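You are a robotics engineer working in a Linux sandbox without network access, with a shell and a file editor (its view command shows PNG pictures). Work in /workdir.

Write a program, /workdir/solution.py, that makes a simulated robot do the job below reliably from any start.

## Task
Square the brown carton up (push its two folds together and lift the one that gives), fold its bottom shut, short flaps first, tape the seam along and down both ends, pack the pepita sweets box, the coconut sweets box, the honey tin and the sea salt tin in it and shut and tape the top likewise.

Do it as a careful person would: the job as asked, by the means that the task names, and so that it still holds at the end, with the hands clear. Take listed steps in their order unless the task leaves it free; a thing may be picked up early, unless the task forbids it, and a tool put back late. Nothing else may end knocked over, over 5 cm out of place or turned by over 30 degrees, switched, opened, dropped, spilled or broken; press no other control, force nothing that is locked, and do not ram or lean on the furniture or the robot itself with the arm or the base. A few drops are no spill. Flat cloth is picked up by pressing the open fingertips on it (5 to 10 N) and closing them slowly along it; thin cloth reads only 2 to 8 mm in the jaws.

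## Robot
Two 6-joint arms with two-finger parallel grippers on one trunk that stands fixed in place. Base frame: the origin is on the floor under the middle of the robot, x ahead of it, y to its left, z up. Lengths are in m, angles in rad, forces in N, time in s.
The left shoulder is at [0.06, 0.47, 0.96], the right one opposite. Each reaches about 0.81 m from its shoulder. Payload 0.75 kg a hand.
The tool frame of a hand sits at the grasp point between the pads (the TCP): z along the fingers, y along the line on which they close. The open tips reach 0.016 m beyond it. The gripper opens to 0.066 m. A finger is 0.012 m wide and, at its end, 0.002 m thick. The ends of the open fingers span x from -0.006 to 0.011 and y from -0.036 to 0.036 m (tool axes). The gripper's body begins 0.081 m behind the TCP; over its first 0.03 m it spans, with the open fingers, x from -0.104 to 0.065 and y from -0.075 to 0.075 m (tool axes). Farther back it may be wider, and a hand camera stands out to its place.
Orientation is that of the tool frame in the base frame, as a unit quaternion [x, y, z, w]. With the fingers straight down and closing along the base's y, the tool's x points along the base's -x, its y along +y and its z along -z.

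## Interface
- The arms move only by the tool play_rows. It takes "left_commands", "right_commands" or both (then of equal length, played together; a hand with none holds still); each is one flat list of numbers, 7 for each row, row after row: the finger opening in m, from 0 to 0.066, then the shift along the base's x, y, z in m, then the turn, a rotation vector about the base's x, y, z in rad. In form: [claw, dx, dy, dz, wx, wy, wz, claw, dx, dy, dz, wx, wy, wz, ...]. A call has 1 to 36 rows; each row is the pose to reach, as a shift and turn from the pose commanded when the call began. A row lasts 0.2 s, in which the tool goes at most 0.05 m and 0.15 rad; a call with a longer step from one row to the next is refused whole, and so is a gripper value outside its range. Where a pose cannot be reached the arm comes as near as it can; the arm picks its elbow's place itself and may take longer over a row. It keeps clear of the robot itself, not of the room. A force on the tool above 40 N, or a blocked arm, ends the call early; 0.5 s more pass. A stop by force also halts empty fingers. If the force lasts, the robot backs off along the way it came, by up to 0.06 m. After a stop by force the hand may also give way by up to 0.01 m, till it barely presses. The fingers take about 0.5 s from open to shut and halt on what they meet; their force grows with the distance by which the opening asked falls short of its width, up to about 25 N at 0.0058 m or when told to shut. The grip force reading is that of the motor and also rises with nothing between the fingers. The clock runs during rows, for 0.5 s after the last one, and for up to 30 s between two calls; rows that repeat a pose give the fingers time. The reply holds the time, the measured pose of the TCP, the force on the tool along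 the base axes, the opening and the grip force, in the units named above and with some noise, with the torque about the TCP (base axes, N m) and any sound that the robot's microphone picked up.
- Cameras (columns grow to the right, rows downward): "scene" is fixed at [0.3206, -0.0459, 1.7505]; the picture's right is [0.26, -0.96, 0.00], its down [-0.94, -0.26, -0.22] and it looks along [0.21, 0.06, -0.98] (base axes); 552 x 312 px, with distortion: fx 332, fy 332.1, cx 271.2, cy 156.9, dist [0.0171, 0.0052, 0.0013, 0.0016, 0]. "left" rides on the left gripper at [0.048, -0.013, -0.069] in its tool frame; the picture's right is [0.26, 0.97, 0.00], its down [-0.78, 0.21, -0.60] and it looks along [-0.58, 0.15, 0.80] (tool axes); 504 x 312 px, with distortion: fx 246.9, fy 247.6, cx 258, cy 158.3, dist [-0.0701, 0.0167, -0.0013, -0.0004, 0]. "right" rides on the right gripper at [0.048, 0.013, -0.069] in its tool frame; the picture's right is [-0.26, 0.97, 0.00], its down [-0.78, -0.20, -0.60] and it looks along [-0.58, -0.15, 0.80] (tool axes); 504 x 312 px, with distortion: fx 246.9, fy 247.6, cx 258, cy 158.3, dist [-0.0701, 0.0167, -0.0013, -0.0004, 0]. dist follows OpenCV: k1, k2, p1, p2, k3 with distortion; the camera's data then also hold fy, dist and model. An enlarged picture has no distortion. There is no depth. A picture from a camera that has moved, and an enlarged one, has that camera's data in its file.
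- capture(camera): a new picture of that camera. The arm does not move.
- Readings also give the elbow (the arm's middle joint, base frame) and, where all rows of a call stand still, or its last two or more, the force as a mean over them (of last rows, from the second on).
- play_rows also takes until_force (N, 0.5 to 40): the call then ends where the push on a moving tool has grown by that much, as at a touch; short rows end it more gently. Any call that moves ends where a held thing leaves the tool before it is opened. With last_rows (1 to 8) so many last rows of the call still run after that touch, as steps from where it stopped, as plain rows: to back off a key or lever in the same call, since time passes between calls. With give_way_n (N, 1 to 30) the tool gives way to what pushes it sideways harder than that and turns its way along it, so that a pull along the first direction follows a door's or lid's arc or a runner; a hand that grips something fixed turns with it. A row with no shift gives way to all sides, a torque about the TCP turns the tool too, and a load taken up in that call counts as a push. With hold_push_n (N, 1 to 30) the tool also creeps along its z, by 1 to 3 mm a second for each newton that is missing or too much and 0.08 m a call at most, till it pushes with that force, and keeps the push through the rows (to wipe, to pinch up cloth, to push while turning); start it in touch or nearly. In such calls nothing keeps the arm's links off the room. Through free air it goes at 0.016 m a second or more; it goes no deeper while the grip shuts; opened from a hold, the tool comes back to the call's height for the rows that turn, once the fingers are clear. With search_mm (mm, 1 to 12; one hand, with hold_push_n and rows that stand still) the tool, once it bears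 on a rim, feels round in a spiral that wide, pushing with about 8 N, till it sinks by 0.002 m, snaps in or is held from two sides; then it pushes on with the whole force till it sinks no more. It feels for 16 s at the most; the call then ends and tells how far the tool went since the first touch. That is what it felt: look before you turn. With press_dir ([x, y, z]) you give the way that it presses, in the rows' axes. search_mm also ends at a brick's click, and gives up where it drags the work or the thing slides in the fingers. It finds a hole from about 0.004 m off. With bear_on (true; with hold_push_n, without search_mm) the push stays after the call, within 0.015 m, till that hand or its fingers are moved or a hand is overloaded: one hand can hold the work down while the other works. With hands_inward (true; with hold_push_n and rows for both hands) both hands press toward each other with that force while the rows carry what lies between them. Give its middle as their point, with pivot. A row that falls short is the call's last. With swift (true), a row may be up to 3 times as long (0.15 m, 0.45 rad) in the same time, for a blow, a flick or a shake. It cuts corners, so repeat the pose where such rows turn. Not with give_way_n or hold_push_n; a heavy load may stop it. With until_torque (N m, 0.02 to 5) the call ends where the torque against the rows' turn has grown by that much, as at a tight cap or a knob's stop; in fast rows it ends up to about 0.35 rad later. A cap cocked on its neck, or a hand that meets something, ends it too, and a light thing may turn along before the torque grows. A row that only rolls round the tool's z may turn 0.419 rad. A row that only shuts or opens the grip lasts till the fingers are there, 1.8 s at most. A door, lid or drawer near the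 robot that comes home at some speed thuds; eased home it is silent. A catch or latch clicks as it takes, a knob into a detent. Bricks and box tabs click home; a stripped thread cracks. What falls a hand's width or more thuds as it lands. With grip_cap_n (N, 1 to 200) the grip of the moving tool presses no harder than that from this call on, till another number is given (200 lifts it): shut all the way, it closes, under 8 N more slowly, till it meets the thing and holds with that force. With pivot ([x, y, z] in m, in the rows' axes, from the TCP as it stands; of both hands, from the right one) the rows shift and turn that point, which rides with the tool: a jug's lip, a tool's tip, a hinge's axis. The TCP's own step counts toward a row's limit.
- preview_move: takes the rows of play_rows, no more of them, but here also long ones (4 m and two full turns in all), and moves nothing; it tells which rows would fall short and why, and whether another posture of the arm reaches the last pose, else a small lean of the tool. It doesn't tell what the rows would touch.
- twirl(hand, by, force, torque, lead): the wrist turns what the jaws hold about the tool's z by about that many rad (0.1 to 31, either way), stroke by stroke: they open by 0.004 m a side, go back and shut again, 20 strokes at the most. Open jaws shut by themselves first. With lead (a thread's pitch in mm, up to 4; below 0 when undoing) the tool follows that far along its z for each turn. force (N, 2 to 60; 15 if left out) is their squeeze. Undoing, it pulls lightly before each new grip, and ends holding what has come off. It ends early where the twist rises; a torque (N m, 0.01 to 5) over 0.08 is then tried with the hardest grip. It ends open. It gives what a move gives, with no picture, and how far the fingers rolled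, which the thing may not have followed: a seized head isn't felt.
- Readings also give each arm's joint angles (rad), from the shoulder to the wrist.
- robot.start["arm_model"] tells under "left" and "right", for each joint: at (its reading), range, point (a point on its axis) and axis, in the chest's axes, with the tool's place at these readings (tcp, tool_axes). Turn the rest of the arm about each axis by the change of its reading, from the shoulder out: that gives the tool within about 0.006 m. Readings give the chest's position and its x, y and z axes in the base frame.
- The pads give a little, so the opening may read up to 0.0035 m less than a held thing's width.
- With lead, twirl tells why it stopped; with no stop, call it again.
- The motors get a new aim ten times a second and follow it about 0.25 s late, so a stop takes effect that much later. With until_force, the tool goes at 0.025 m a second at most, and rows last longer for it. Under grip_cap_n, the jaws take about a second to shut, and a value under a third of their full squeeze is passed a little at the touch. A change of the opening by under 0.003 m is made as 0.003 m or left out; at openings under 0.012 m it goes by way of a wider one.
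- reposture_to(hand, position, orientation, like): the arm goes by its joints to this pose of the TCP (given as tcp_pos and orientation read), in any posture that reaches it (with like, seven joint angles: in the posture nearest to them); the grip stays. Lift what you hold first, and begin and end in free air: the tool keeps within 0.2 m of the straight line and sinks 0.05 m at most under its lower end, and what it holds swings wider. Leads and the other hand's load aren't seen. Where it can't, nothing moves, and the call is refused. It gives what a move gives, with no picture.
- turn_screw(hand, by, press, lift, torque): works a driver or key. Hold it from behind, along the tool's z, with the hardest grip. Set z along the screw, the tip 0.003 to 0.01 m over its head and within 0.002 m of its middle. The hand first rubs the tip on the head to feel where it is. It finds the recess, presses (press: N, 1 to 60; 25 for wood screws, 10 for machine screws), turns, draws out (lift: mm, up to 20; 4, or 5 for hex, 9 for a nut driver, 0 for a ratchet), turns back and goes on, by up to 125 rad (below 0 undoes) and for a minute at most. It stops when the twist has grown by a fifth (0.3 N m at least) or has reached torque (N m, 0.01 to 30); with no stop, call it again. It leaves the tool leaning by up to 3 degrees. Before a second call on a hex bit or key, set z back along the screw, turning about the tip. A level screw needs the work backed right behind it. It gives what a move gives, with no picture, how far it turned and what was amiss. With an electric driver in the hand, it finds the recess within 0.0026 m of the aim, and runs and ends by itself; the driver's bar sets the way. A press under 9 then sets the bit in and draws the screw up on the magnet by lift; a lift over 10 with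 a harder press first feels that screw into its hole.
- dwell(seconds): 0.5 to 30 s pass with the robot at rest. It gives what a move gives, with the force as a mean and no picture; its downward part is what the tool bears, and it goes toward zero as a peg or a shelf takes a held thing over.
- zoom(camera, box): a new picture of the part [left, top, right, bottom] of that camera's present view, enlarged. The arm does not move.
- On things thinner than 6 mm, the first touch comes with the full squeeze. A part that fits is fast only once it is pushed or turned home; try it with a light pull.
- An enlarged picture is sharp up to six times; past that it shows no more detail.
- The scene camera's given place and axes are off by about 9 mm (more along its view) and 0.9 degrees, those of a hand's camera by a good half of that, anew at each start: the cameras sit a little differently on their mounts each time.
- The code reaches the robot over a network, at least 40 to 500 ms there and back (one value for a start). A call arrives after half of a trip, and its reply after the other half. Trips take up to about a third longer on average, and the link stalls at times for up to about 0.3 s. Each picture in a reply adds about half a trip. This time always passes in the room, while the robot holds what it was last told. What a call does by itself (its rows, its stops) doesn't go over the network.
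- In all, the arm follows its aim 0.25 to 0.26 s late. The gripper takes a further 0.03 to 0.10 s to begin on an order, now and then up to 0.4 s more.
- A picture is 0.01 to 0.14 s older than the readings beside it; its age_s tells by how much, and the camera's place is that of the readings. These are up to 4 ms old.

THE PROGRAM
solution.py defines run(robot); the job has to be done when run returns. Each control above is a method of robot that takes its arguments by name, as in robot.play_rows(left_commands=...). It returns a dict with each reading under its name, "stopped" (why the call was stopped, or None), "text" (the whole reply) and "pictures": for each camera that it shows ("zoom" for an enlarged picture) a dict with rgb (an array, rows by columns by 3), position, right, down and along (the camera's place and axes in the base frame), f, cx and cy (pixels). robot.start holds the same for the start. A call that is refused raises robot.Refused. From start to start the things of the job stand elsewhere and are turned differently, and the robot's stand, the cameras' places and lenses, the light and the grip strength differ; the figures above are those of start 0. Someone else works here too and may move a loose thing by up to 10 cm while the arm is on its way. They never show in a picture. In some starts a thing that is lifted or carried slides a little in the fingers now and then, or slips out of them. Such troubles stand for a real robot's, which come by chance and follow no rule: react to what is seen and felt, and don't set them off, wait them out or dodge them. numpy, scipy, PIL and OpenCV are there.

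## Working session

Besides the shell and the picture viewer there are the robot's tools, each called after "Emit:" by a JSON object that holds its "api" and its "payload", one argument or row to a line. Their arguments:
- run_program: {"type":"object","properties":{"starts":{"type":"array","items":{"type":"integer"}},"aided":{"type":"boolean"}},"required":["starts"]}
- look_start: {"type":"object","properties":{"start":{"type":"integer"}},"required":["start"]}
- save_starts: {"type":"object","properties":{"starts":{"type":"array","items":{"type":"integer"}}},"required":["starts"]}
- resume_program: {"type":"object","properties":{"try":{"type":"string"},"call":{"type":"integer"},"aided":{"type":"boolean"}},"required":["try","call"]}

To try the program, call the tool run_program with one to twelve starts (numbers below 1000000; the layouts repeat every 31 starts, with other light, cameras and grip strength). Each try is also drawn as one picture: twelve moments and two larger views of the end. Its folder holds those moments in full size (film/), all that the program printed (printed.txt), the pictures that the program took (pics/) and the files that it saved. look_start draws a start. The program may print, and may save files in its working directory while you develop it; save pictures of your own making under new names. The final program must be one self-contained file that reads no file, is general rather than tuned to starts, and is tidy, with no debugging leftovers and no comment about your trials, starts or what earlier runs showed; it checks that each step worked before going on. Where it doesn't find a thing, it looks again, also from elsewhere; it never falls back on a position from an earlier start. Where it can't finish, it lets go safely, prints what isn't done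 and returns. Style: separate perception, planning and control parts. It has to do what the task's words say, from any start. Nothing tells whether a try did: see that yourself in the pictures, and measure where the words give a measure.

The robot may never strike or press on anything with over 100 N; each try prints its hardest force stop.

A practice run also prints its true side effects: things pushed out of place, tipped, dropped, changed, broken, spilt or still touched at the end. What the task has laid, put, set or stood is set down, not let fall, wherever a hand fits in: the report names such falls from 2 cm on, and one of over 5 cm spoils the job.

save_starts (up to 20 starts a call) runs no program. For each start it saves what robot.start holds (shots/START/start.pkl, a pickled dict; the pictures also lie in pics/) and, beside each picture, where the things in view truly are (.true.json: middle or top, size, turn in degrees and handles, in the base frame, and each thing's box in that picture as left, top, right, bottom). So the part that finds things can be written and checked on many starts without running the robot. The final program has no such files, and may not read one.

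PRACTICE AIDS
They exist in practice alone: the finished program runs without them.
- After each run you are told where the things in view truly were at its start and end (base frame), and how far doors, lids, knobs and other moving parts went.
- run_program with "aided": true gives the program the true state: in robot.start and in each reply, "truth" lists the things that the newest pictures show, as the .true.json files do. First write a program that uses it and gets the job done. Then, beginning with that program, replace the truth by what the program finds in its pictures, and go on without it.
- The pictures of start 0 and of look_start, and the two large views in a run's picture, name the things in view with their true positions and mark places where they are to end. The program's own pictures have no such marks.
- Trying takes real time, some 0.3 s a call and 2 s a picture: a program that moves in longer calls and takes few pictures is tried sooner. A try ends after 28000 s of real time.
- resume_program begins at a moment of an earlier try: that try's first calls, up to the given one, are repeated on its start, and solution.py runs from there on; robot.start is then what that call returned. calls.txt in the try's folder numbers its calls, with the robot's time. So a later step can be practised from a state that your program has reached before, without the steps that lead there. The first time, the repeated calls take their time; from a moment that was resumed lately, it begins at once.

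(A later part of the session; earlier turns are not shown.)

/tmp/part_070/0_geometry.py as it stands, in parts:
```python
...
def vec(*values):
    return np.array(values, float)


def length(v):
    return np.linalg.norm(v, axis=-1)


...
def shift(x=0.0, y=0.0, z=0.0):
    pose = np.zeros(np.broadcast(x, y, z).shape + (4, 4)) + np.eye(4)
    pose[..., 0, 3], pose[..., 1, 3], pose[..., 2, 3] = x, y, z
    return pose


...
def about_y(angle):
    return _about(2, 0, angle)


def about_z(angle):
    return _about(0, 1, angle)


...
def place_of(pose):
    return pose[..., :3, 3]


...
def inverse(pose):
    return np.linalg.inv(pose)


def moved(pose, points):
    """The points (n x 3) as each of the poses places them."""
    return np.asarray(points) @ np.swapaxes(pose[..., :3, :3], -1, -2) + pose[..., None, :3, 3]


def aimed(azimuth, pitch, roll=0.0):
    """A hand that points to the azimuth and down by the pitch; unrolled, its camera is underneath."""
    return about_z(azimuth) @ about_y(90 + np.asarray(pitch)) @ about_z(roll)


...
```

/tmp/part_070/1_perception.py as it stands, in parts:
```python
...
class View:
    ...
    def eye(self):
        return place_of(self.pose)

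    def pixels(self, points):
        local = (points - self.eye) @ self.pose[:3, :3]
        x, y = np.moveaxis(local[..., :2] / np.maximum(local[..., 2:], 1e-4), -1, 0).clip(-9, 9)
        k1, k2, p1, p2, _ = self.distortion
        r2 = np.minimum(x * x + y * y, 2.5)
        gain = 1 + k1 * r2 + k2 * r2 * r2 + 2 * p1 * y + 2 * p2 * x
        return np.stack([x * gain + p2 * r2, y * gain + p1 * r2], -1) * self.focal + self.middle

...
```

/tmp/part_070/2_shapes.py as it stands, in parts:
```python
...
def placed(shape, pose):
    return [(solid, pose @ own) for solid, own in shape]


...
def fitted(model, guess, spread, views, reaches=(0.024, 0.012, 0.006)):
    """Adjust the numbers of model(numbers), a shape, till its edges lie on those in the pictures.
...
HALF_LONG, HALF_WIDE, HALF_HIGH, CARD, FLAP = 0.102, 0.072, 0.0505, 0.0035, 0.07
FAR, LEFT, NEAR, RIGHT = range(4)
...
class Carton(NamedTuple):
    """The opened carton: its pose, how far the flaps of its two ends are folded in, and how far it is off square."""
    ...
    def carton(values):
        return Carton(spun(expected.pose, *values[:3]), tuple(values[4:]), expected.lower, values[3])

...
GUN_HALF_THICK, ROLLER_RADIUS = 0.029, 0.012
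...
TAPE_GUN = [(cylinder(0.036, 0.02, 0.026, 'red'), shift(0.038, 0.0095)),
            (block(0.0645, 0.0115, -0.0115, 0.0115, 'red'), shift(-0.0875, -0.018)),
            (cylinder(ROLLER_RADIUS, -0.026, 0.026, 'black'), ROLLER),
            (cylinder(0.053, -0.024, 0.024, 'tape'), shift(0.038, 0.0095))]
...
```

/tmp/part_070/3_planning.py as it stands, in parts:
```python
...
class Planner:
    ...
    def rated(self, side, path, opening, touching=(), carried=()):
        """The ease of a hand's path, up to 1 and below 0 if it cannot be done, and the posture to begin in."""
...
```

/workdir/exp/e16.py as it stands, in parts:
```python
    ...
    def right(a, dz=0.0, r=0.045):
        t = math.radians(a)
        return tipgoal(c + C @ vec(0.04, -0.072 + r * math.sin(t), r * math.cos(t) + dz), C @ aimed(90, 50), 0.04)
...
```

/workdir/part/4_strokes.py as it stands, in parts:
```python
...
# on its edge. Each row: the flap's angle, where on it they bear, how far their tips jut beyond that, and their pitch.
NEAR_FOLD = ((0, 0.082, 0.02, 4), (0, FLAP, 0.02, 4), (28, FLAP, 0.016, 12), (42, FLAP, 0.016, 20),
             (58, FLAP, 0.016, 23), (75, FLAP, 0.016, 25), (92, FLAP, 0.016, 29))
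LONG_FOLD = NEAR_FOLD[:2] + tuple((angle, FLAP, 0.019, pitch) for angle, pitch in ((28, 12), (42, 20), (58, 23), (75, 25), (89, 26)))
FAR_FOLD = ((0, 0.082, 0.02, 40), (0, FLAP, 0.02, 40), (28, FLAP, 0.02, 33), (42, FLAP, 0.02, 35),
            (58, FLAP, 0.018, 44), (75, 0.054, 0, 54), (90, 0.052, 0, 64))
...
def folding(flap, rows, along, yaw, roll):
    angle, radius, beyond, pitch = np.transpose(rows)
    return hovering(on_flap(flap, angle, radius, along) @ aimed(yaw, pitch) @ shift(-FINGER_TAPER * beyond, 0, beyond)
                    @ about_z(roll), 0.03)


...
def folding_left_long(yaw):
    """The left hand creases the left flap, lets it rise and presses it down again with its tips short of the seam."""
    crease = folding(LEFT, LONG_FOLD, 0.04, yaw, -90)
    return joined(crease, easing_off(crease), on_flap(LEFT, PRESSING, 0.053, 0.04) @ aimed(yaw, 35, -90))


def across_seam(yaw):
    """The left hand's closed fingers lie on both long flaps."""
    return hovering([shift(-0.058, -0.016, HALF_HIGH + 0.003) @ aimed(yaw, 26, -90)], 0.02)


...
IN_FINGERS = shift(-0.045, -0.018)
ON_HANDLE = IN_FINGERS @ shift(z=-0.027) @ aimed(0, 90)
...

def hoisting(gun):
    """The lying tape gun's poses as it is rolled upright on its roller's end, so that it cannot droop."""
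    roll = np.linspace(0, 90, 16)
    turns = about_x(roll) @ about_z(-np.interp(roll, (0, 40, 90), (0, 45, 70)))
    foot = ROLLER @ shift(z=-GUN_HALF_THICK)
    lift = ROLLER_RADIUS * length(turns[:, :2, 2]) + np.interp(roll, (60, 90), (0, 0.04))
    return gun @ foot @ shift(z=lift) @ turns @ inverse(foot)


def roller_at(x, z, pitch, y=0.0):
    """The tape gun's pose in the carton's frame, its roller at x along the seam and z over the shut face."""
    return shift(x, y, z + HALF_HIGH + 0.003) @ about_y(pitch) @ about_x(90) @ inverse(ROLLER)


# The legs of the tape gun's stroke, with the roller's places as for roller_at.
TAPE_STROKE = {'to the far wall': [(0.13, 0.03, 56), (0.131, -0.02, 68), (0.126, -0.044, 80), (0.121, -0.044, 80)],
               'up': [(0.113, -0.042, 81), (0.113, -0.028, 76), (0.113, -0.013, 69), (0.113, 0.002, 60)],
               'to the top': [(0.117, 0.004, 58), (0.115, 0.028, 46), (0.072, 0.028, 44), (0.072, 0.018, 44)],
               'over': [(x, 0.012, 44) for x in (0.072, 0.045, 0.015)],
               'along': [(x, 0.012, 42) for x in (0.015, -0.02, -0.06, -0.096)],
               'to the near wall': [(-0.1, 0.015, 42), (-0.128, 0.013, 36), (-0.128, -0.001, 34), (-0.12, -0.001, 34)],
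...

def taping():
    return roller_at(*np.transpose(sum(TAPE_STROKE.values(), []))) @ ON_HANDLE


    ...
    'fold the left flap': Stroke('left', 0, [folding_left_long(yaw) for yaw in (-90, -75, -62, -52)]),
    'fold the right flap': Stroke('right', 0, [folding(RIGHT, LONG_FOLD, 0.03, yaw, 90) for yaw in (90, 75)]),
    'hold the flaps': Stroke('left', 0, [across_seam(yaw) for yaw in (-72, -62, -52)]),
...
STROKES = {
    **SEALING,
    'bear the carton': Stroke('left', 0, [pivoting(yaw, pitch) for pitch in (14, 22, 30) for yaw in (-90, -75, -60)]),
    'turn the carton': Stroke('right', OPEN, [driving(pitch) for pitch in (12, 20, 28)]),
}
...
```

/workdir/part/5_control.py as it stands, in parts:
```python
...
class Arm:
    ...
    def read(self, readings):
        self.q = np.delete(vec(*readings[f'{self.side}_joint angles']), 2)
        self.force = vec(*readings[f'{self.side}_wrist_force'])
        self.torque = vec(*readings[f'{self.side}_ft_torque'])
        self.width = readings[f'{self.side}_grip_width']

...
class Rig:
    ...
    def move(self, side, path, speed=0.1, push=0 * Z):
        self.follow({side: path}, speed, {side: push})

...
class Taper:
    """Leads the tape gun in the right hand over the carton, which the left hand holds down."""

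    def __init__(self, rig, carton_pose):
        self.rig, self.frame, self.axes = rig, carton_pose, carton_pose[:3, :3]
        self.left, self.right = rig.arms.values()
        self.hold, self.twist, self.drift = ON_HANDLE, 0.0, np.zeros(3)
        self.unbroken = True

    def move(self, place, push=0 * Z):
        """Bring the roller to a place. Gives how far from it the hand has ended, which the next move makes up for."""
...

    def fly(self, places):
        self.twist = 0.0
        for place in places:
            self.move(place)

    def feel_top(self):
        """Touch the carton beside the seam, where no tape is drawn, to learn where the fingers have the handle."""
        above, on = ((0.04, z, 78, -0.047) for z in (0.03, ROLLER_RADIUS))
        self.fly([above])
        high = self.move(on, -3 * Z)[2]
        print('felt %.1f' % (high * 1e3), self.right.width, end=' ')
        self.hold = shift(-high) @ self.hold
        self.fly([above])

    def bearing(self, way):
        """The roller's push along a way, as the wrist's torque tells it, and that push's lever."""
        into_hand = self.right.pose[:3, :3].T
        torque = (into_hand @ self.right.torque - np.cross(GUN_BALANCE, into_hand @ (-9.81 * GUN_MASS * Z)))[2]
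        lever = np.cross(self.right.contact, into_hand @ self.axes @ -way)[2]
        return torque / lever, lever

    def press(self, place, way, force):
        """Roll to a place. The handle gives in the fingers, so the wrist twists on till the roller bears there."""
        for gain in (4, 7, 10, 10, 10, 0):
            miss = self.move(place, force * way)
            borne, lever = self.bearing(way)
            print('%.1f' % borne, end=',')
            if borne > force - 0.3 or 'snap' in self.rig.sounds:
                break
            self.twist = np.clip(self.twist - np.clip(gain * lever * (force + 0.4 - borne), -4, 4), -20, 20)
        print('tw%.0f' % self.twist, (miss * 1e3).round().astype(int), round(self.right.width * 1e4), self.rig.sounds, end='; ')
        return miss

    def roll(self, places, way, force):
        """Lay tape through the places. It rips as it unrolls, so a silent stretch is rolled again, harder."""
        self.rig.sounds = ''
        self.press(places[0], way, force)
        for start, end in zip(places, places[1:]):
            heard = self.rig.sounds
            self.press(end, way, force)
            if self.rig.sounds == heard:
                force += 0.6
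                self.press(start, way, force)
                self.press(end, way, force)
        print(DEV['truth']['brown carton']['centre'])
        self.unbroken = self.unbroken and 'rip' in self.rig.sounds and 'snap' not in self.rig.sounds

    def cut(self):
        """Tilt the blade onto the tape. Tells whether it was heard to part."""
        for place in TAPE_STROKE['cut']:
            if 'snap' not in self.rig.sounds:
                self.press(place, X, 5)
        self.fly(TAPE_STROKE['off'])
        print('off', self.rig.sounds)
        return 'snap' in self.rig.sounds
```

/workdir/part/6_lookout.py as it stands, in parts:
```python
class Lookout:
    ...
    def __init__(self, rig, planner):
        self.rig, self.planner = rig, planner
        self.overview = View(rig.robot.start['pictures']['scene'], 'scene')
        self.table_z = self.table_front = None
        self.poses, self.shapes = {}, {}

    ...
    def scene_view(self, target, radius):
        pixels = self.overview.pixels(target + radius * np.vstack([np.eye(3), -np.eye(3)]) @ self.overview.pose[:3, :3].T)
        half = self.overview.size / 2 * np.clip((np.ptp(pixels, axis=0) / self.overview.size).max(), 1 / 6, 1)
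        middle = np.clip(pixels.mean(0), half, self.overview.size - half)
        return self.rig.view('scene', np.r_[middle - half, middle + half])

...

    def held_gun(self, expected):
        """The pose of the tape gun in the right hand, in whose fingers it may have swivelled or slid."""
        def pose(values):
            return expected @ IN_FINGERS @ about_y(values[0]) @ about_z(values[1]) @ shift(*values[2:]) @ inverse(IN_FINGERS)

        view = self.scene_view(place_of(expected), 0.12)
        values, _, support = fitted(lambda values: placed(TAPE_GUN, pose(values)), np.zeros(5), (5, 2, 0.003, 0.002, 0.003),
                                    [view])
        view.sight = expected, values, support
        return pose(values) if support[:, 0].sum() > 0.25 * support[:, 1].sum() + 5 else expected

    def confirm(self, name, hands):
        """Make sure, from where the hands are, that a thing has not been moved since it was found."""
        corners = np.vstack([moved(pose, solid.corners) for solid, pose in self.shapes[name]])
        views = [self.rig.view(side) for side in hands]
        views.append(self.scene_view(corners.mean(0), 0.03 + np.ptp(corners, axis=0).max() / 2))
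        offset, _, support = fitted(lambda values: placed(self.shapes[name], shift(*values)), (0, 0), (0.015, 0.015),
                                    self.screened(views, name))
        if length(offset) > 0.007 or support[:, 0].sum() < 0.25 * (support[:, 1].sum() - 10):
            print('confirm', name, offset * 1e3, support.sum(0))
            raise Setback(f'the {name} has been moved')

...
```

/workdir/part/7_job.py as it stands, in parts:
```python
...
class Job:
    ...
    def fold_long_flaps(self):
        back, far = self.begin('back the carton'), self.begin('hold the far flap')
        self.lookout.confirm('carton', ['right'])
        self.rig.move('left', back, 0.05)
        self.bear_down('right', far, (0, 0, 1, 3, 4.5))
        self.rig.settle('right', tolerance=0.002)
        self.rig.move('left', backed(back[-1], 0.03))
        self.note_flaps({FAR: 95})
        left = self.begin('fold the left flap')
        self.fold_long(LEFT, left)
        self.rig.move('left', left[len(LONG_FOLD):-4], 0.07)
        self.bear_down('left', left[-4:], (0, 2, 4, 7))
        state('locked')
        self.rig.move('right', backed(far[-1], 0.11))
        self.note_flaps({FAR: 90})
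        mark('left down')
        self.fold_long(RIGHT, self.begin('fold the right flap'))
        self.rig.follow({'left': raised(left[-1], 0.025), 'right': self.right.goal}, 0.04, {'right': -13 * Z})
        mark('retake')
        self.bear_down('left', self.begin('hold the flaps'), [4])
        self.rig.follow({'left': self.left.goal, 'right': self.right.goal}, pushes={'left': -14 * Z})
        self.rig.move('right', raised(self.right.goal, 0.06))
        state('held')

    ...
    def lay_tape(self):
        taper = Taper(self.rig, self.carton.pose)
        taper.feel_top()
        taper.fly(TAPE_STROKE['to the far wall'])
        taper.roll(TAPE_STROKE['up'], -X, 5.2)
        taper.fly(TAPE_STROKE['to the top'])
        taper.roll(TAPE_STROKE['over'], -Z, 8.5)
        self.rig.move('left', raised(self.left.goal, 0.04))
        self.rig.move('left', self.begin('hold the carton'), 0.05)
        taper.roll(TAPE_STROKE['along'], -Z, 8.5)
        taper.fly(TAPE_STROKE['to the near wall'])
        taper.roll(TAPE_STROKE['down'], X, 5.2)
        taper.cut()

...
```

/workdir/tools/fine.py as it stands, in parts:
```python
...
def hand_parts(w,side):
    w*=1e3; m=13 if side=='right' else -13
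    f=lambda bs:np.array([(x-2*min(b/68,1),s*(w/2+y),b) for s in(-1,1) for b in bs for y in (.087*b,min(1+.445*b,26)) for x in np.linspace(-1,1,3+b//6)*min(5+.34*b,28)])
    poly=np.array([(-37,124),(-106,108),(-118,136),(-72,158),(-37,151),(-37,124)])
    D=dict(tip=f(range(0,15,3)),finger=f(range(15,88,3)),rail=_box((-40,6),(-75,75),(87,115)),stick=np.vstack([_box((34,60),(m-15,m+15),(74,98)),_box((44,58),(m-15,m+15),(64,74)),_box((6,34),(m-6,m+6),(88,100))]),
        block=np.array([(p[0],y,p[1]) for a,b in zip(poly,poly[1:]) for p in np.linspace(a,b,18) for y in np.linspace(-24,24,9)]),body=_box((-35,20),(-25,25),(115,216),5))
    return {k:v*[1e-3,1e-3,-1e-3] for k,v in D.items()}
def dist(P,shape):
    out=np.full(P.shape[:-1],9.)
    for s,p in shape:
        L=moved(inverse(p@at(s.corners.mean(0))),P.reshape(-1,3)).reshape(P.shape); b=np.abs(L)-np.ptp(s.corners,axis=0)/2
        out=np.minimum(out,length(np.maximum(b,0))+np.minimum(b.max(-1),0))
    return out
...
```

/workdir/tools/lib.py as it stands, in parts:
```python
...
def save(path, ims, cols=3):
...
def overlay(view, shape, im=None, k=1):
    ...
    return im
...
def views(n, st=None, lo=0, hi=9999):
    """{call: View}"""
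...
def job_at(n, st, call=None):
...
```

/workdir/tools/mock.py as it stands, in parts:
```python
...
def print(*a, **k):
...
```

Emit:
{"api": "resume_program", "payload": {
  "try": "070_start9",
  "call": 332,
  "aided": true
}}

```text
start 9: the program ran to its end; ended at 586 s after 90 calls; force stops 0; side effects: pc gun is still touched; picture: runs/074_start9/film.png
truly, at the start (base frame, m): pepita sweets box middle [0.494, 0.118, 0.753], turned 83.0 degrees; brown carton inside top [0.504, -0.182, 0.803], turned -85.0 degrees; coconut sweets box middle [0.596, 0.217, 0.758], turned 91.0 degrees; honey tin middle [0.59, 0.112, 0.759], turned 87.0 degrees; sea salt tin middle [0.5, 0.223, 0.759], turned 87.0 degrees; brown carton left bottom flap middle [0.464, -0.155, 0.738], turned to 0.0 degrees (shut 90.0, open 0.0); brown carton front bottom flap middle [0.462, -0.185, 0.732], turned to 0.0 degrees (shut 90.0, open 0.0); brown carton left wall middle [0.546, -0.148, 0.738], turned to 2.0 degrees (shut 90.0, open 0.0); brown carton back bottom flap middle [0.474, -0.325, 0.741], turned to 0.0 degrees (shut 90.0, open 0.0); brown carton back wall middle [0.56, -0.318, 0.741], turned to 178.0 degrees (shut 90.0, open 0.0); brown carton left top flap middle [0.628, -0.142, 0.738], turned to 0.0 degrees (shut 90.0, open 0.0); brown carton front top flap middle [0.634, -0.171, 0.732], turned to 0.0 degrees (shut 90.0, open 0.0)
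truly, at the end (base frame, m): brown carton middle [0.554, -0.038, 0.851], turned 168.0 degrees; pepita sweets box middle [0.494, 0.118, 0.753], turned 83.0 degrees; brown carton inside top [0.54, -0.108, 0.896], turned 168.0 degrees; coconut sweets box middle [0.596, 0.217, 0.758], turned 91.0 degrees; honey tin middle [0.59, 0.112, 0.759], turned 87.0 degrees; sea salt tin middle [0.5, 0.223, 0.759], turned 87.0 degrees; red tape gun middle [0.448, -0.247, 1.093], turned -3.0 degrees; brown carton front bottom flap middle [0.547, -0.073, 0.902], turned to 90.2 degrees (shut 90.0, open 0.0); parts board middle [0.545, 0.165, 0.734], turned 87.0 degrees; brown carton right bottom flap middle [0.472, -0.096, 0.898], turned to 89.9 degrees (shut 90.0, open 0.0); brown carton back bottom flap middle [0.527, -0.142, 0.902], turned to 90.2 degrees (shut 90.0, open 0.0); brown carton right wall middle [0.437, -0.087, 0.851], turned to 87.5 degrees (shut 90.0, open 0.0); brown carton front top flap middle [0.554, -0.039, 0.765], turned to 1.8 degrees (shut 90.0, open 0.0); brown carton left bottom flap middle [0.602, -0.12, 0.898], turned to 89.9 degrees (shut 90.0, open 0.0); brown carton back wall middle [0.52, -0.177, 0.851], turned to 92.5 degrees (shut 90.0, open 0.0); brown carton right top flap middle [0.437, -0.087, 0.769], turned to -0.0 degrees (shut 90.0, open 0.0)
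truly, parts that move: brown carton left bottom flap turns from 90 (shut) to 0 (open) degrees: 0 at the start, 0 to 90 on the way, 89.9 at the end; brown carton front bottom flap turns from 90 (shut) to 0 (open) degrees: 0 at the start, 0 to 90.2 on the way, 90.2 at the end; brown carton left wall turns from 90 (shut) to 0 (open) degrees: 2 at the start, 2 to 87.5 on the way, 87.5 at the end; brown carton back bottom flap turns from 90 (shut) to 0 (open) degrees: 0 at the start, 0 to 90.4 on the way, 90.2 at the end; brown carton back wall turns from 90 (shut) to 0 (open) degrees: 178 at the start, 92.5 to 178 on the way, 92.5 at the end; brown carton left top flap turns from 90 (shut) to 0 (open) degrees: 0 at the start, 0 to 0 on the way, 0 at the end; brown carton front top flap turns from 90 (shut) to 0 (open) degrees: 0 at the start, 0 to 1.8 on the way, 1.8 at the end; brown carton right bottom flap turns from 90 (shut) to 0 (open) degrees: 90 at the start, 89.9 to 90.1 on the way, 89.9 at the end
-0.7 -0.5 -0.3  1.3] [ 56. 200.] roller [119.   3. -47.] yaw -4 true 2 3.3,3.4,3.9,4.7,4.7,4.4,tw11 [ 1 -3  4] 229 riprip; 
  sight 349 [ 3.1 -0.1  0.1 -0.2  0.3] [ 11. 188.] roller [ 81.  -3. -33.] yaw 170 true -1 4.5,4.9,tw12 [ 2  0 -1] 232 ripriprip; 
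  sight 352 [ 0.6 -0.1  0.2 -0.3  0.2] [ 13. 193.] roller [ 76.  -1. -26.] yaw -17 true -5 4.3,4.9,5.2,tw14 [1 0 1] 242 ripripriprip; 
  sight 356 [ 1.   0.4  0.2 -0.4  0.1] [ 13. 201.] roller [ 69.  -1. -14.] yaw -14 true -6 3.1,2.6,5.3,tw20 [-11   1  17] 236 ripripripriprip; 
  sight 360 [ 2.6  0.2 -0.1  0.3 -0.2] [ 16. 203.] roller [45. 10.  8.] yaw 2 true 0 [0.554, -0.04, 0.851]

  sight 365 [ 5.7 -1.4  0.4  2.1  2.5] [ 61. 184.] roller [66. 16. 24.] yaw -3 true -2 4.1,8.8,tw2 [-1  1 -3] 198 rip; 
  sight 368 [4.6 1.2 0.2 1.6 1.8] [ 58. 183.] roller [70. 15. 12.] yaw -4 true -4 6.6,7.5,8.3,tw4 [ 2 -2  0] 198 riprip; 
  sight 372 [4.  1.1 0.  1.  1. ] [ 60. 183.] roller [41.  9. 11.] yaw -6 true -6 7.3,8.0,9.4,tw5 [-2  0  2] 201 ripriprip; 
  sight 376 [ 3.6  1.  -0.3  1.2  2. ] [ 50. 159.] roller [ 4. 11. 10.] yaw -6 true -5 [0.554, -0.04, 0.851]
7.3,9.1,tw6 [-2 -1  3] 201 ; 
  sight 385 [ 4.3  1.5 -0.   1.4  1.7] [ 51. 176.] roller [ 2. 14. 10.] yaw -4 true -5 9.0,tw6 [ 5 -1  2] 201 rip; 
  sight 387 [ 3.4  1.5 -0.1  1.2  1.8] [ 50. 181.] roller [-30.  -0.   5.] yaw -11 true -6 8.1,9.1,tw6 [0 0 2] 201 riprip; 
  sight 390 [ 3.9  1.4 -0.2  1.2  1.9] [ 47. 183.] roller [-76.   1.   5.] yaw -11 true -6 8.4,tw6 [0 1 2] 201 ripriprip; 
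  sight 392 [ 3.4  0.9 -0.4  1.1  2.3] [ 45. 183.] roller [-112.    1.    5.] yaw -11 true -6 [0.554, -0.04, 0.851]

  sight 397 [4.2 0.2 0.1 0.5 1.2] [ 33. 191.] roller [-123.   -2.   -4.] yaw -11 true -7 2.1,3.2,3.6,4.7,5.0,tw-8 [5 1 1] 223 ; 
  sight 403 [ 2.4 -0.3  0.1  0.8  2.3] [ 26. 197.] roller [-96.  -1.  17.] yaw -12 true -14 5.1,tw-8 [6 1 4] 226 rip; 
  sight 405 [ 2.3 -0.9  0.1  0.6  2. ] [ 30. 196.] roller [-95.  -0.   3.] yaw -12 true -13 [0.554, -0.04, 0.851]
4.5,5.1,tw-8 [ 5 -1 -1] 226 riprip; 
  sight 408 [ 2.5 -1.3 -0.3  0.6  2.6] [ 30. 194.] roller [-95.  -2. -19.] yaw -12 true -13 5.7,tw-8 [5 0 0] 226 riprip; 
  sight 410 [ 2.1 -0.4 -0.2  0.5  2.3] [ 31. 194.] roller [-95.  -1. -33.] yaw -12 true -13 1.9,5.1,tw-10 [3 0 0] 229 ripripsnap; 
  sight 413 [ 1.6 -1.4 -0.8 -0.1  1. ] [ 22. 182.] roller [-89.  -1. -37.] yaw -11 true -13 
  sight 416 [ 3.2 -2.2 -0.6 -0.3  0.7] [ 39. 185.] roller [-144.   -1.   59.] yaw -12 true -5 off ripripsnap
calls 422 t 585.5
```

```bash
cd /workdir; head -c 600 runs/074_start9/printed.txt; cat > /tmp/v.py <<'E'
exec(open('/workdir/tools/lib.py').read())
V=views(74,9); ims=[]
for k in (min(V),349,365,390):
    v=V[k]; e,x,_=v.sight; p=e@IN_FINGERS@about_y(x[0])@about_z(x[1])@shift(*x[2:])@inverse(IN_FINGERS); ims.append(overlay(v,placed(TAPE_GUN,p)))
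save('/tmp/a.png',ims+[v.rgb for v in list(V.values())[-2:]])
E
python3 /tmp/v.py
```

```text
  sight 334 [ 1.1 -0.7 -0.7  0.2  0.8] [ 74. 202.] roller [ 36. -44.  30.] yaw -6 true 0 felt 1.8 0.0201 
  sight 337 [ 1.1 -0.6 -0.8  0.3  0.9] [ 70. 201.] roller [ 36. -43.  27.] yaw -6 true 1 
  sight 342 [ 1.4 -0.7 -0.5 -0.3  1.3] [ 56. 200.] roller [119.   3. -47.] yaw -4 true 2 3.3,3.4,3.9,4.7,4.7,4.4,tw11 [ 1 -3  4] 229 riprip; 
  sight 349 [ 3.1 -0.1  0.1 -0.2  0.3] [ 11. 188.] roller [ 81.  -3. -33.] yaw 170 true -1 4.5,4.9,tw12 [ 2  0 -1] 232 ripriprip; 
  sight 352 [ 0.6 -0.1  0.2 -0.3  0.2] [ 13. 193.] roller [ 76.  -1. -26.] yaw -17 true -5 4.3,4.9,5.2,tw14 [1 0 1] 242 ripripripr
```

View /tmp/a.png

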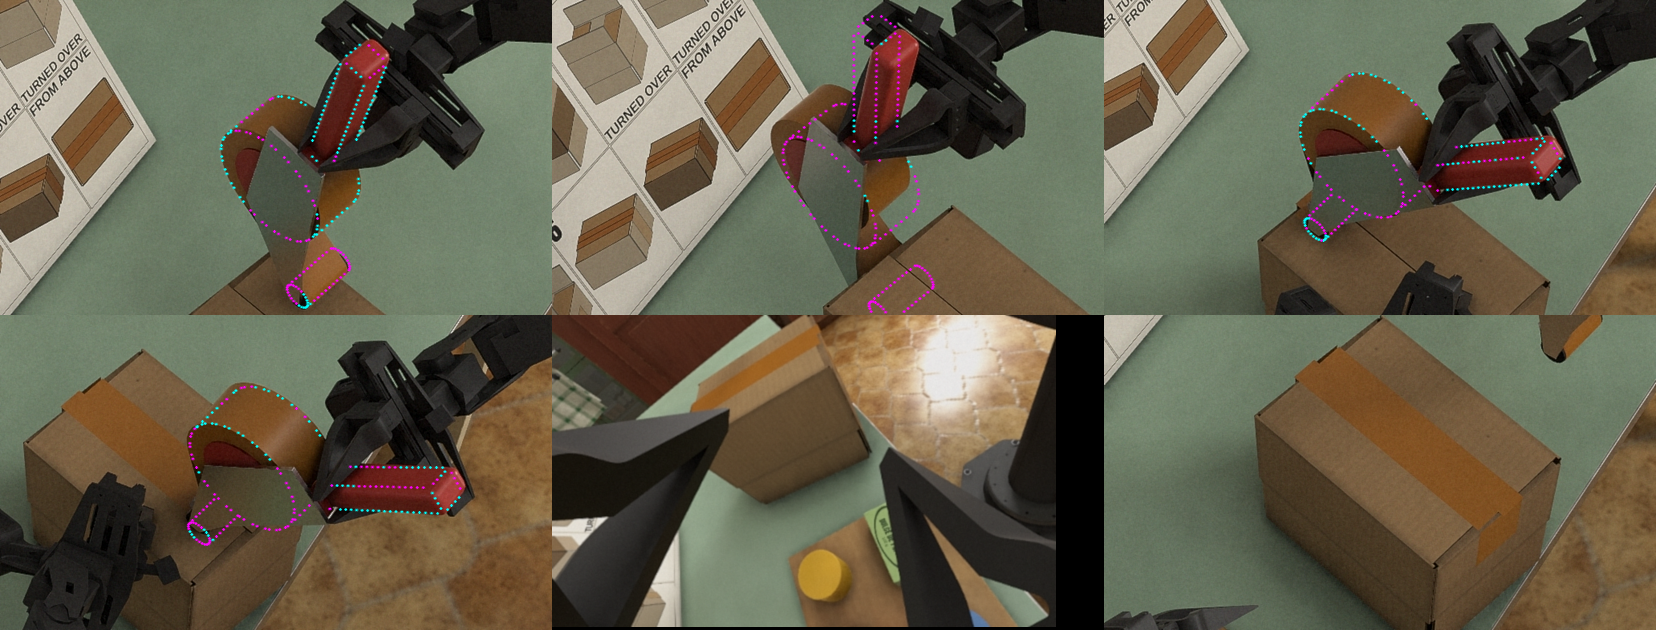

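```bash
cd /workdir; cat > tools/unroll.py <<'E'
exec(open('/workdir/tools/lib.py').read())
def unrolled(v,pose,k=2):
    s,y=np.meshgrid(np.arange(-210*k,210*k)/k/1e3,np.arange(50*k,-50*k,-1)/k/1e3); over=np.maximum(abs(s)-.104,0)
    P=moved(pose,np.stack([s.clip(-.104,.104),y,HALF_HIGH+.002-over],-1).reshape(-1,3)); px=v.pixels(P).reshape(*s.shape,2).astype(np.float32)
    im=cv2.remap(v.rgb,px[...,0],px[...,1],cv2.INTER_LINEAR)
    for d in (0,25,50,75,100):
        for g in (-1,1): im[:12,(210+g*(104+d))*k]=255
    return im
E
cat > /tmp/v.py <<'E'
exec(open('/workdir/tools/unroll.py').read())
ims=[]
for r,ks,m in ((74,(-2,-1),None),(72,(-3,-1),None)):
    V=list(views(r,9).values()); ims+=[unrolled(V[k],job_at(r,9,m).carton.pose) for k in ks]
save('/tmp/a.png',ims,1)
E
python3 /tmp/v.py
```

```text
(no output)
```

View /tmp/a.png

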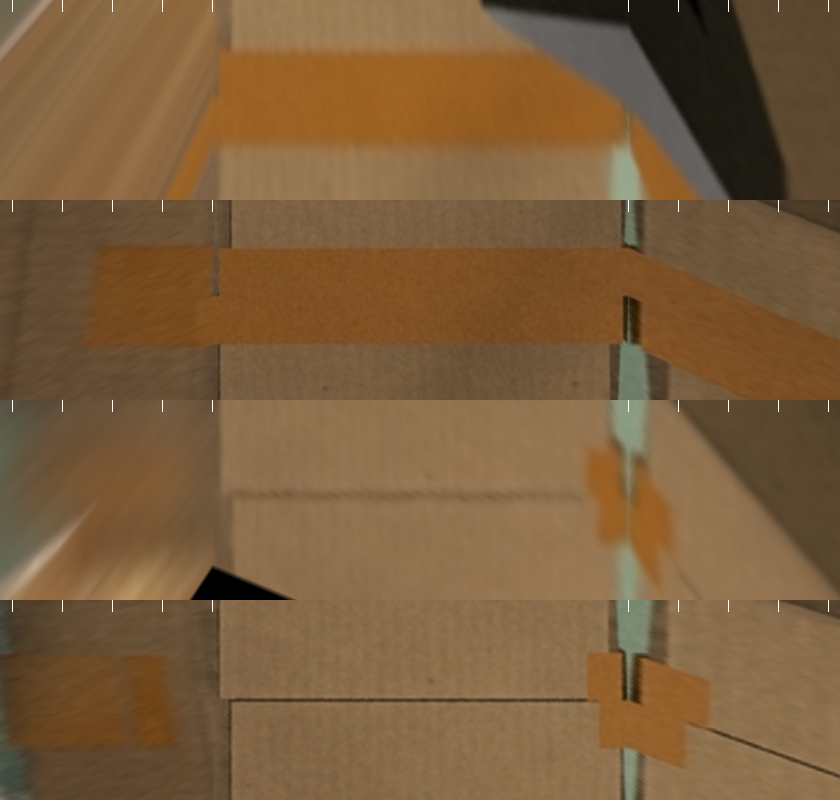

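```bash
cd /workdir; cat > /tmp/g.py <<'E'
exec(open('/workdir/tools/fine.py').read())
def g(p,ang,side='left',w=0): return min(round(1e3*dist(moved(p,v),Carton(np.eye(4),ang).shape).min()) for k,v in hand_parts(w,side).items() if k not in('tip','finger'))
for yaw in (-90,-75,-62,-52):
    for roll in (-90,-105,-120,-75):
        P=folding(LEFT,LONG_FOLD,.04,yaw,roll)[2:]
        print(yaw,roll,[g(p,(94,r[0],90,0)) for p,r in zip(P,LONG_FOLD[1:])],end=' | ')
    print('press',g(folding_left_long(yaw)[-1],(90,90,90,0)))
for n in ('hold the flaps','hold the carton'): print(n,[g(p[-1],(90,)*4) for p in STROKES[n].paths])
for n,rows,f in (('fold the right flap',LONG_FOLD,lambda a:(90,90,90,a)),('fold the near flap',NEAR_FOLD,lambda a:(45,0,a,0)),('fold the far flap',FAR_FOLD,lambda a:(a,0,0,0))):
    print(n,[[g(p,f(r[0]),STROKES[n].side) for p,r in zip(P[2:],rows[1:])] for P in STROKES[n].paths])
E
python3 /tmp/g.py; grep -n "FT[0-9]" <(tools/trace.py 72/9 1022 1030) | cut -c1-110
```

```text
-90 -90 [46, 46, 43, 29, 15, 5] | -90 -105 [49, 50, 43, 29, 15, 5] | -90 -120 [54, 50, 43, 29, 15, 5] | -90 -75 [45, 42, 40, 29, 15, 5] | press 36
-75 -90 [31, 33, 34, 25, 11, 2] | -75 -105 [37, 40, 35, 20, 7, -1] | -75 -120 [45, 40, 34, 18, 3, -1] | -75 -75 [30, 29, 29, 26, 14, 4] | press 36
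-62 -90 [20, 23, 26, 17, 3, -1] | -62 -105 [28, 31, 25, 11, -2, -2] | -62 -120 [38, 30, 25, 10, -1, -2] | -62 -75 [18, 19, 20, 20, 10, 0] | press 32
-52 -90 [13, 18, 23, 8, -2, -2] | -52 -105 [23, 24, 21, 7, -1, -2] | -52 -120 [34, 23, 19, 6, -2, -2] | -52 -75 [10, 12, 14, 16, 5, -2] | press 24
hold the flaps [2, 0, 2]
hold the carton [40, 32, 32]
fold the right flap [[46, 46, 43, 29, 15, 5], [30, 32, 33, 25, 11, 2]]
fold the near flap [[53, 33, 18, 12, 10, 0], [53, 34, 23, 16, 3, -2], [44, 23, 13, 7, -1, -2]]
fold the far flap [[21, 20, 19, 15, 15, 12], [17, 16, 14, 8, 7, 1]]
1:1022 [0 0 0 0] KB90 FT38 LB90 LT90 LW88 RB90 RT92 L f[0 0 1] e[-2 -2 -1] R f[-2 -3 2] e[0 0 0]
2:1023 [0 0 0 0] KB90 FT38 LB90 LT90 LW88 RB90 RT92 L f[1 -1 0] e[0 1 -3]
3:1024 [0 0 0 0] KB90 FT38 LB90 LT90 LW88 RB90 RT92 L f[-2 1 1] e[-1 1 -2]
4:1025 [0 0 0 0] KB90 FT38 LB90 LT90 LW88 RB90 RT92 L f[0 -1 1] e[-1 2 -10]
5:1026 [0 0 0 0] KB90 FT50 LB90 LT90 LW88 RB90 RT92 L f[-1 2 1] e[-11 -2 -20]
6:1027 [0 0 0 0] KB90 FT56 LB90 LT90 LW88 RB90 RT92 L f[-4 2 2] e[-8 -3 -15]
7:1028 [0 0 0 0] KB90 FT64 LB90 LT90 LW88 RB90 RT92 L f[-2 3 3] e[-5 -1 -9]
8:1029 [-1 -2 0 1] KB90 FT76 LB90 LT90 LW88 RB90 RT92 L f[-4 7 6] e[-3 0 -4]
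9:1030 [3 -6 0 1] KB90 FT75 LB90 LT90 LW88 RB90 RT92 L f[-7 8 17] e[2 -2 16] R f[-1 -1 2] e[2 -4 0]
```

```bash
cd /workdir; python3 - <<'E'
p='/workdir/part/4_strokes.py'; s=open(p).read()
a=s.index("NEAR_FOLD = "); b=s.index("FAR_FOLD = ")
s=s[:a]+'''ONTO_EDGE = (0, 0.082, 0.02, 4), (0, FLAP, 0.02, 4)
NEAR_FOLD, LEFT_FOLD, RIGHT_FOLD = (
    ONTO_EDGE + tuple((angle, FLAP, beyond, pitch) for angle, pitch in ((28, 12), (42, 20), *last))
    for beyond, *last in ((0.016, (58, 25), (75, 31), (90, 38)), (0.019, (58, 26), (72, 33), (84, 40)),
                          (0.019, (58, 23), (75, 26), (89, 27))))
'''+s[b:]
s=s.replace("folding(LEFT, LONG_FOLD","folding(LEFT, LEFT_FOLD").replace("folding(RIGHT, LONG_FOLD","folding(RIGHT, RIGHT_FOLD")
s=s.replace("shift(-0.058, -0.016, HALF_HIGH + 0.003) @ aimed(yaw, 26, -90)","shift(-0.058, -0.015, HALF_HIGH + 0.003) @ aimed(yaw, 28, -90)")
a=s.index("TAPE_STROKE = "); b=s.index("def taping")
s=s[:a]+'''TAPE_STROKE = {'to the far wall': [(0.13, 0.03, 56), (0.131, -0.02, 68), (0.126, -0.054, 80), (0.121, -0.054, 80)],
               'up': [(0.113, -0.054, 81), (0.113, -0.034, 76), (0.113, -0.014, 68)],
               'to the top': [(0.124, -0.012, 66), (0.122, 0.028, 50), (0.08, 0.028, 44), (0.08, 0.02, 44)],
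               'over': [(x, 0.012, 44) for x in (0.08, 0.048, 0.015)],
               'along': [(x, 0.012, 42) for x in (0.015, -0.02, -0.055, -0.088)],
               'to the near wall': [(-0.094, 0.017, 42), (-0.128, 0.015, 36), (-0.128, -0.007, 34), (-0.121, -0.007, 34)],
               'down': [(-0.113, -0.007, 34), (-0.113, -0.03, 34)],
               'cut': [(-0.113, -0.044, 34), (-0.114, -0.046, 50), (-0.118, -0.046, 61)],
               'off': [(-0.142, -0.046, 58), (-0.142, 0.06, 55)]}


'''+s[b:]
open(p,'w').write(s)

p='/workdir/part/5_control.py'; s=open(p).read()
s=s.replace('''    def __init__(self, rig, carton_pose):
        self.rig, self.frame, self.axes = rig, carton_pose, carton_pose[:3, :3]
        self.left, self.right = rig.arms.values()
        self.hold, self.twist, self.drift = ON_HANDLE, 0.0, np.zeros(3)
''','''    def __init__(self, lookout, carton_pose):
        self.lookout, self.rig, self.frame, self.axes = lookout, lookout.rig, carton_pose, carton_pose[:3, :3]
        self.left, self.right = self.rig.arms.values()
        self.hold, self.twist, self.drift, self.slide = ON_HANDLE, 0.0, np.zeros(3), 0.0
''')
a=s.index("    def fly(self"); b=s.index("    def bearing(self")
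s=s[:a]+'''    def fly(self, places):
        self.twist = 0.0
        for place in places:
            self.move(place)

    def line_up(self, places):
        """Fly through the places, and at the last turn the hand by as much as the gun has swivelled in it."""
        self.fly(places)
        swivel = self.lookout.swivel(self.right.pose @ inverse(shift(self.slide) @ ON_HANDLE))
        print('sw%.0f' % swivel, end=' ')
        for part in (1, 0.6, 0.3, 0):
            self.hold = shift(self.slide) @ inverse(swivelled(part * swivel)) @ ON_HANDLE
            path = self.frame @ roller_at(*places[-1]) @ self.hold
            if self.lookout.planner.rated('right', path, 0.023, ['carton'])[0] > 0:
                break
        self.fly(places[-1:])

    def feel_top(self):
        """Touch the carton beside the seam, where no tape is drawn, to learn where the fingers have the handle."""
        above, on = ((0.04, z, 78, -0.047) for z in (0.03, ROLLER_RADIUS))
        self.line_up([above])
        self.slide = -self.move(on, -3 * Z)[2]
        print('felt %.1f' % (self.slide * -1e3), end=' ')
        self.hold = shift(self.slide) @ self.hold
        self.fly([above])

'''+s[b:]
a=s.index("    def press(self")
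s=s[:a]+'''    def press(self, place, way, force):
        """Roll to a place. The handle gives in the fingers, so the wrist twists on till the roller bears there.

        Gives what was heard.
        """
        self.rig.sounds = ''
        for gain in (4, 7, 10, 10, 10, 0):
            miss = self.move(place, force * way)
            borne, lever = self.bearing(way)
            if borne > force - 0.3:
                break
            self.twist = np.clip(self.twist - np.clip(gain * lever * (force + 0.4 - borne), -4, 4), -16, 16)
        print('%.1f/%.0f%s' % (borne, self.twist, self.rig.sounds.replace('rip', 'r').replace('snap', 'S').replace(', ', '')), *[(miss * 1e3).round().astype(int)] * int(length(miss) > .009), end=' ')
        return self.rig.sounds

    def roll(self, places, way, force):
        """Lay tape through the places. It rips as it unrolls, so a silent stretch is rolled again, harder."""
        self.press(places[0], way, force)
        for start, end in zip(places, places[1:]):
            heard = self.press(end, way, force)
            if 'rip' not in heard:
                force += 0.6
                self.line_up(np.array([end, start]) - 0.01 * vec(way[0], way[2], 0))
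                heard += self.press(start, way, force) + self.press(end, way, force)
            self.unbroken &= 'rip' in heard and not ('snap' in heard and way[2])
        print('|', end=' ')

    def cut(self):
        """Tilt the blade onto the tape till it is heard to part."""
        lowest, *tilted = TAPE_STROKE['cut']
        self.press(lowest, X, 5)
        for place in tilted:
            if 'snap' in self.press(place, X, 5):
                break
        self.rig.sounds = ''
        self.fly(TAPE_STROKE['off'])
        print('off', self.rig.sounds)


'''
open(p,'w').write(s)

p='/workdir/part/4_strokes.py'; s=open(p).read()
s=s.replace('''def hoisting(gun)''','''def swivelled(swivel, tilt=0.0):
    """How the tape gun's pose changes as it gives in the fingers."""
    return IN_FINGERS @ about_y(swivel) @ about_z(tilt) @ inverse(IN_FINGERS)


def hoisting(gun)''')
open(p,'w').write(s)
p='/workdir/part/6_lookout.py'; s=open(p).read()
a=s.index("    def held_gun"); b=s.index("    def confirm")
s=s[:a]+'''    def swivel(self, gun):
        """How far the tape gun has swivelled in the fingers from this pose."""
        values, _, support = fitted(lambda values: placed(TAPE_GUN, gun @ swivelled(*values[:2]) @ shift(*values[2:])),
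                                    np.zeros(5), (6, 3, 0.004, 0.002, 0.003), [self.scene_view(place_of(gun), 0.12)],
                                    (0.035, 0.024, 0.012, 0.006))
        return values[0] if support[:, 0].sum() > 0.12 * support[:, 1].sum() + 3 else 0.0

'''+s[b:]
open(p,'w').write(s)
p='/workdir/part/7_job.py'; s=open(p).read()
s=s.replace("len(LONG_FOLD)","len(LEFT_FOLD)").replace("Taper(self.rig,","Taper(self.lookout,").replace("taper.fly(TAPE","taper.line_up(TAPE")
open(p,'w').write(s)
E
cat > /tmp/g2.py <<'E'
exec(open('/tmp/g.py').read().split('for yaw')[0])
for n in ('hold the flaps',): print(n,[g(p[-1],(90,)*4) for p in STROKES[n].paths])
for n,rows,f in (('fold the left flap',LEFT_FOLD,lambda a:(90,a,90,0)),('fold the right flap',RIGHT_FOLD,lambda a:(90,90,90,a)),('fold the near flap',NEAR_FOLD,lambda a:(45,0,a,0))):
    print(n,[[g(p,f(r[0]),STROKES[n].side) for p,r in zip(P[2:],rows[1:])] for P in STROKES[n].paths])
E
python3 /tmp/g2.py; sed -n 75,92p part/1_perception.py
```

```text
hold the flaps [4, 2, 3]
fold the left flap [[46, 46, 43, 32, 25, 20], [31, 33, 34, 28, 21, 17], [20, 23, 26, 20, 13, 10], [13, 18, 23, 12, 6, 4]]
fold the right flap [[46, 46, 43, 29, 16, 6], [30, 32, 33, 25, 12, 2]]
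fold the near flap [[53, 33, 18, 12, 9, 0], [53, 34, 23, 18, 4, -1], [44, 23, 13, 7, 0, -2]]
        """How well each pixel has the colour, from 0 to 1. Overexposed ones are judged leniently."""
        if name not in self._colours:
            hue, saturation, brightness = cv2.split(cv2.cvtColor(self.smooth, cv2.COLOR_RGB2HSV))
            hues, saturations, brightnesses = COLOURS[name]
            glare = within(brightness, 0.985, 2, 0.02)
            leeway = np.ptp(hues) / 2 + (0 if name == 'table' else 20) * glare
            self._colours[name] = (within(wrapped(hue - np.mean(hues)), -leeway, leeway, 5)
                                   * within(saturation * (1 + 0.6 * glare), saturations[0], 9, 0.07)
                                   * within(saturation, -9, saturations[1], 0.07)
                                   * within(brightness, *brightnesses, 0.06)).astype(np.float32)
        return self._colours[name]


def sampled(image, pixels):
    return cv2.remap(image, pixels.astype(np.float32), None, cv2.INTER_LINEAR, borderMode=cv2.BORDER_REPLICATE)


# ======================================================================================================
```

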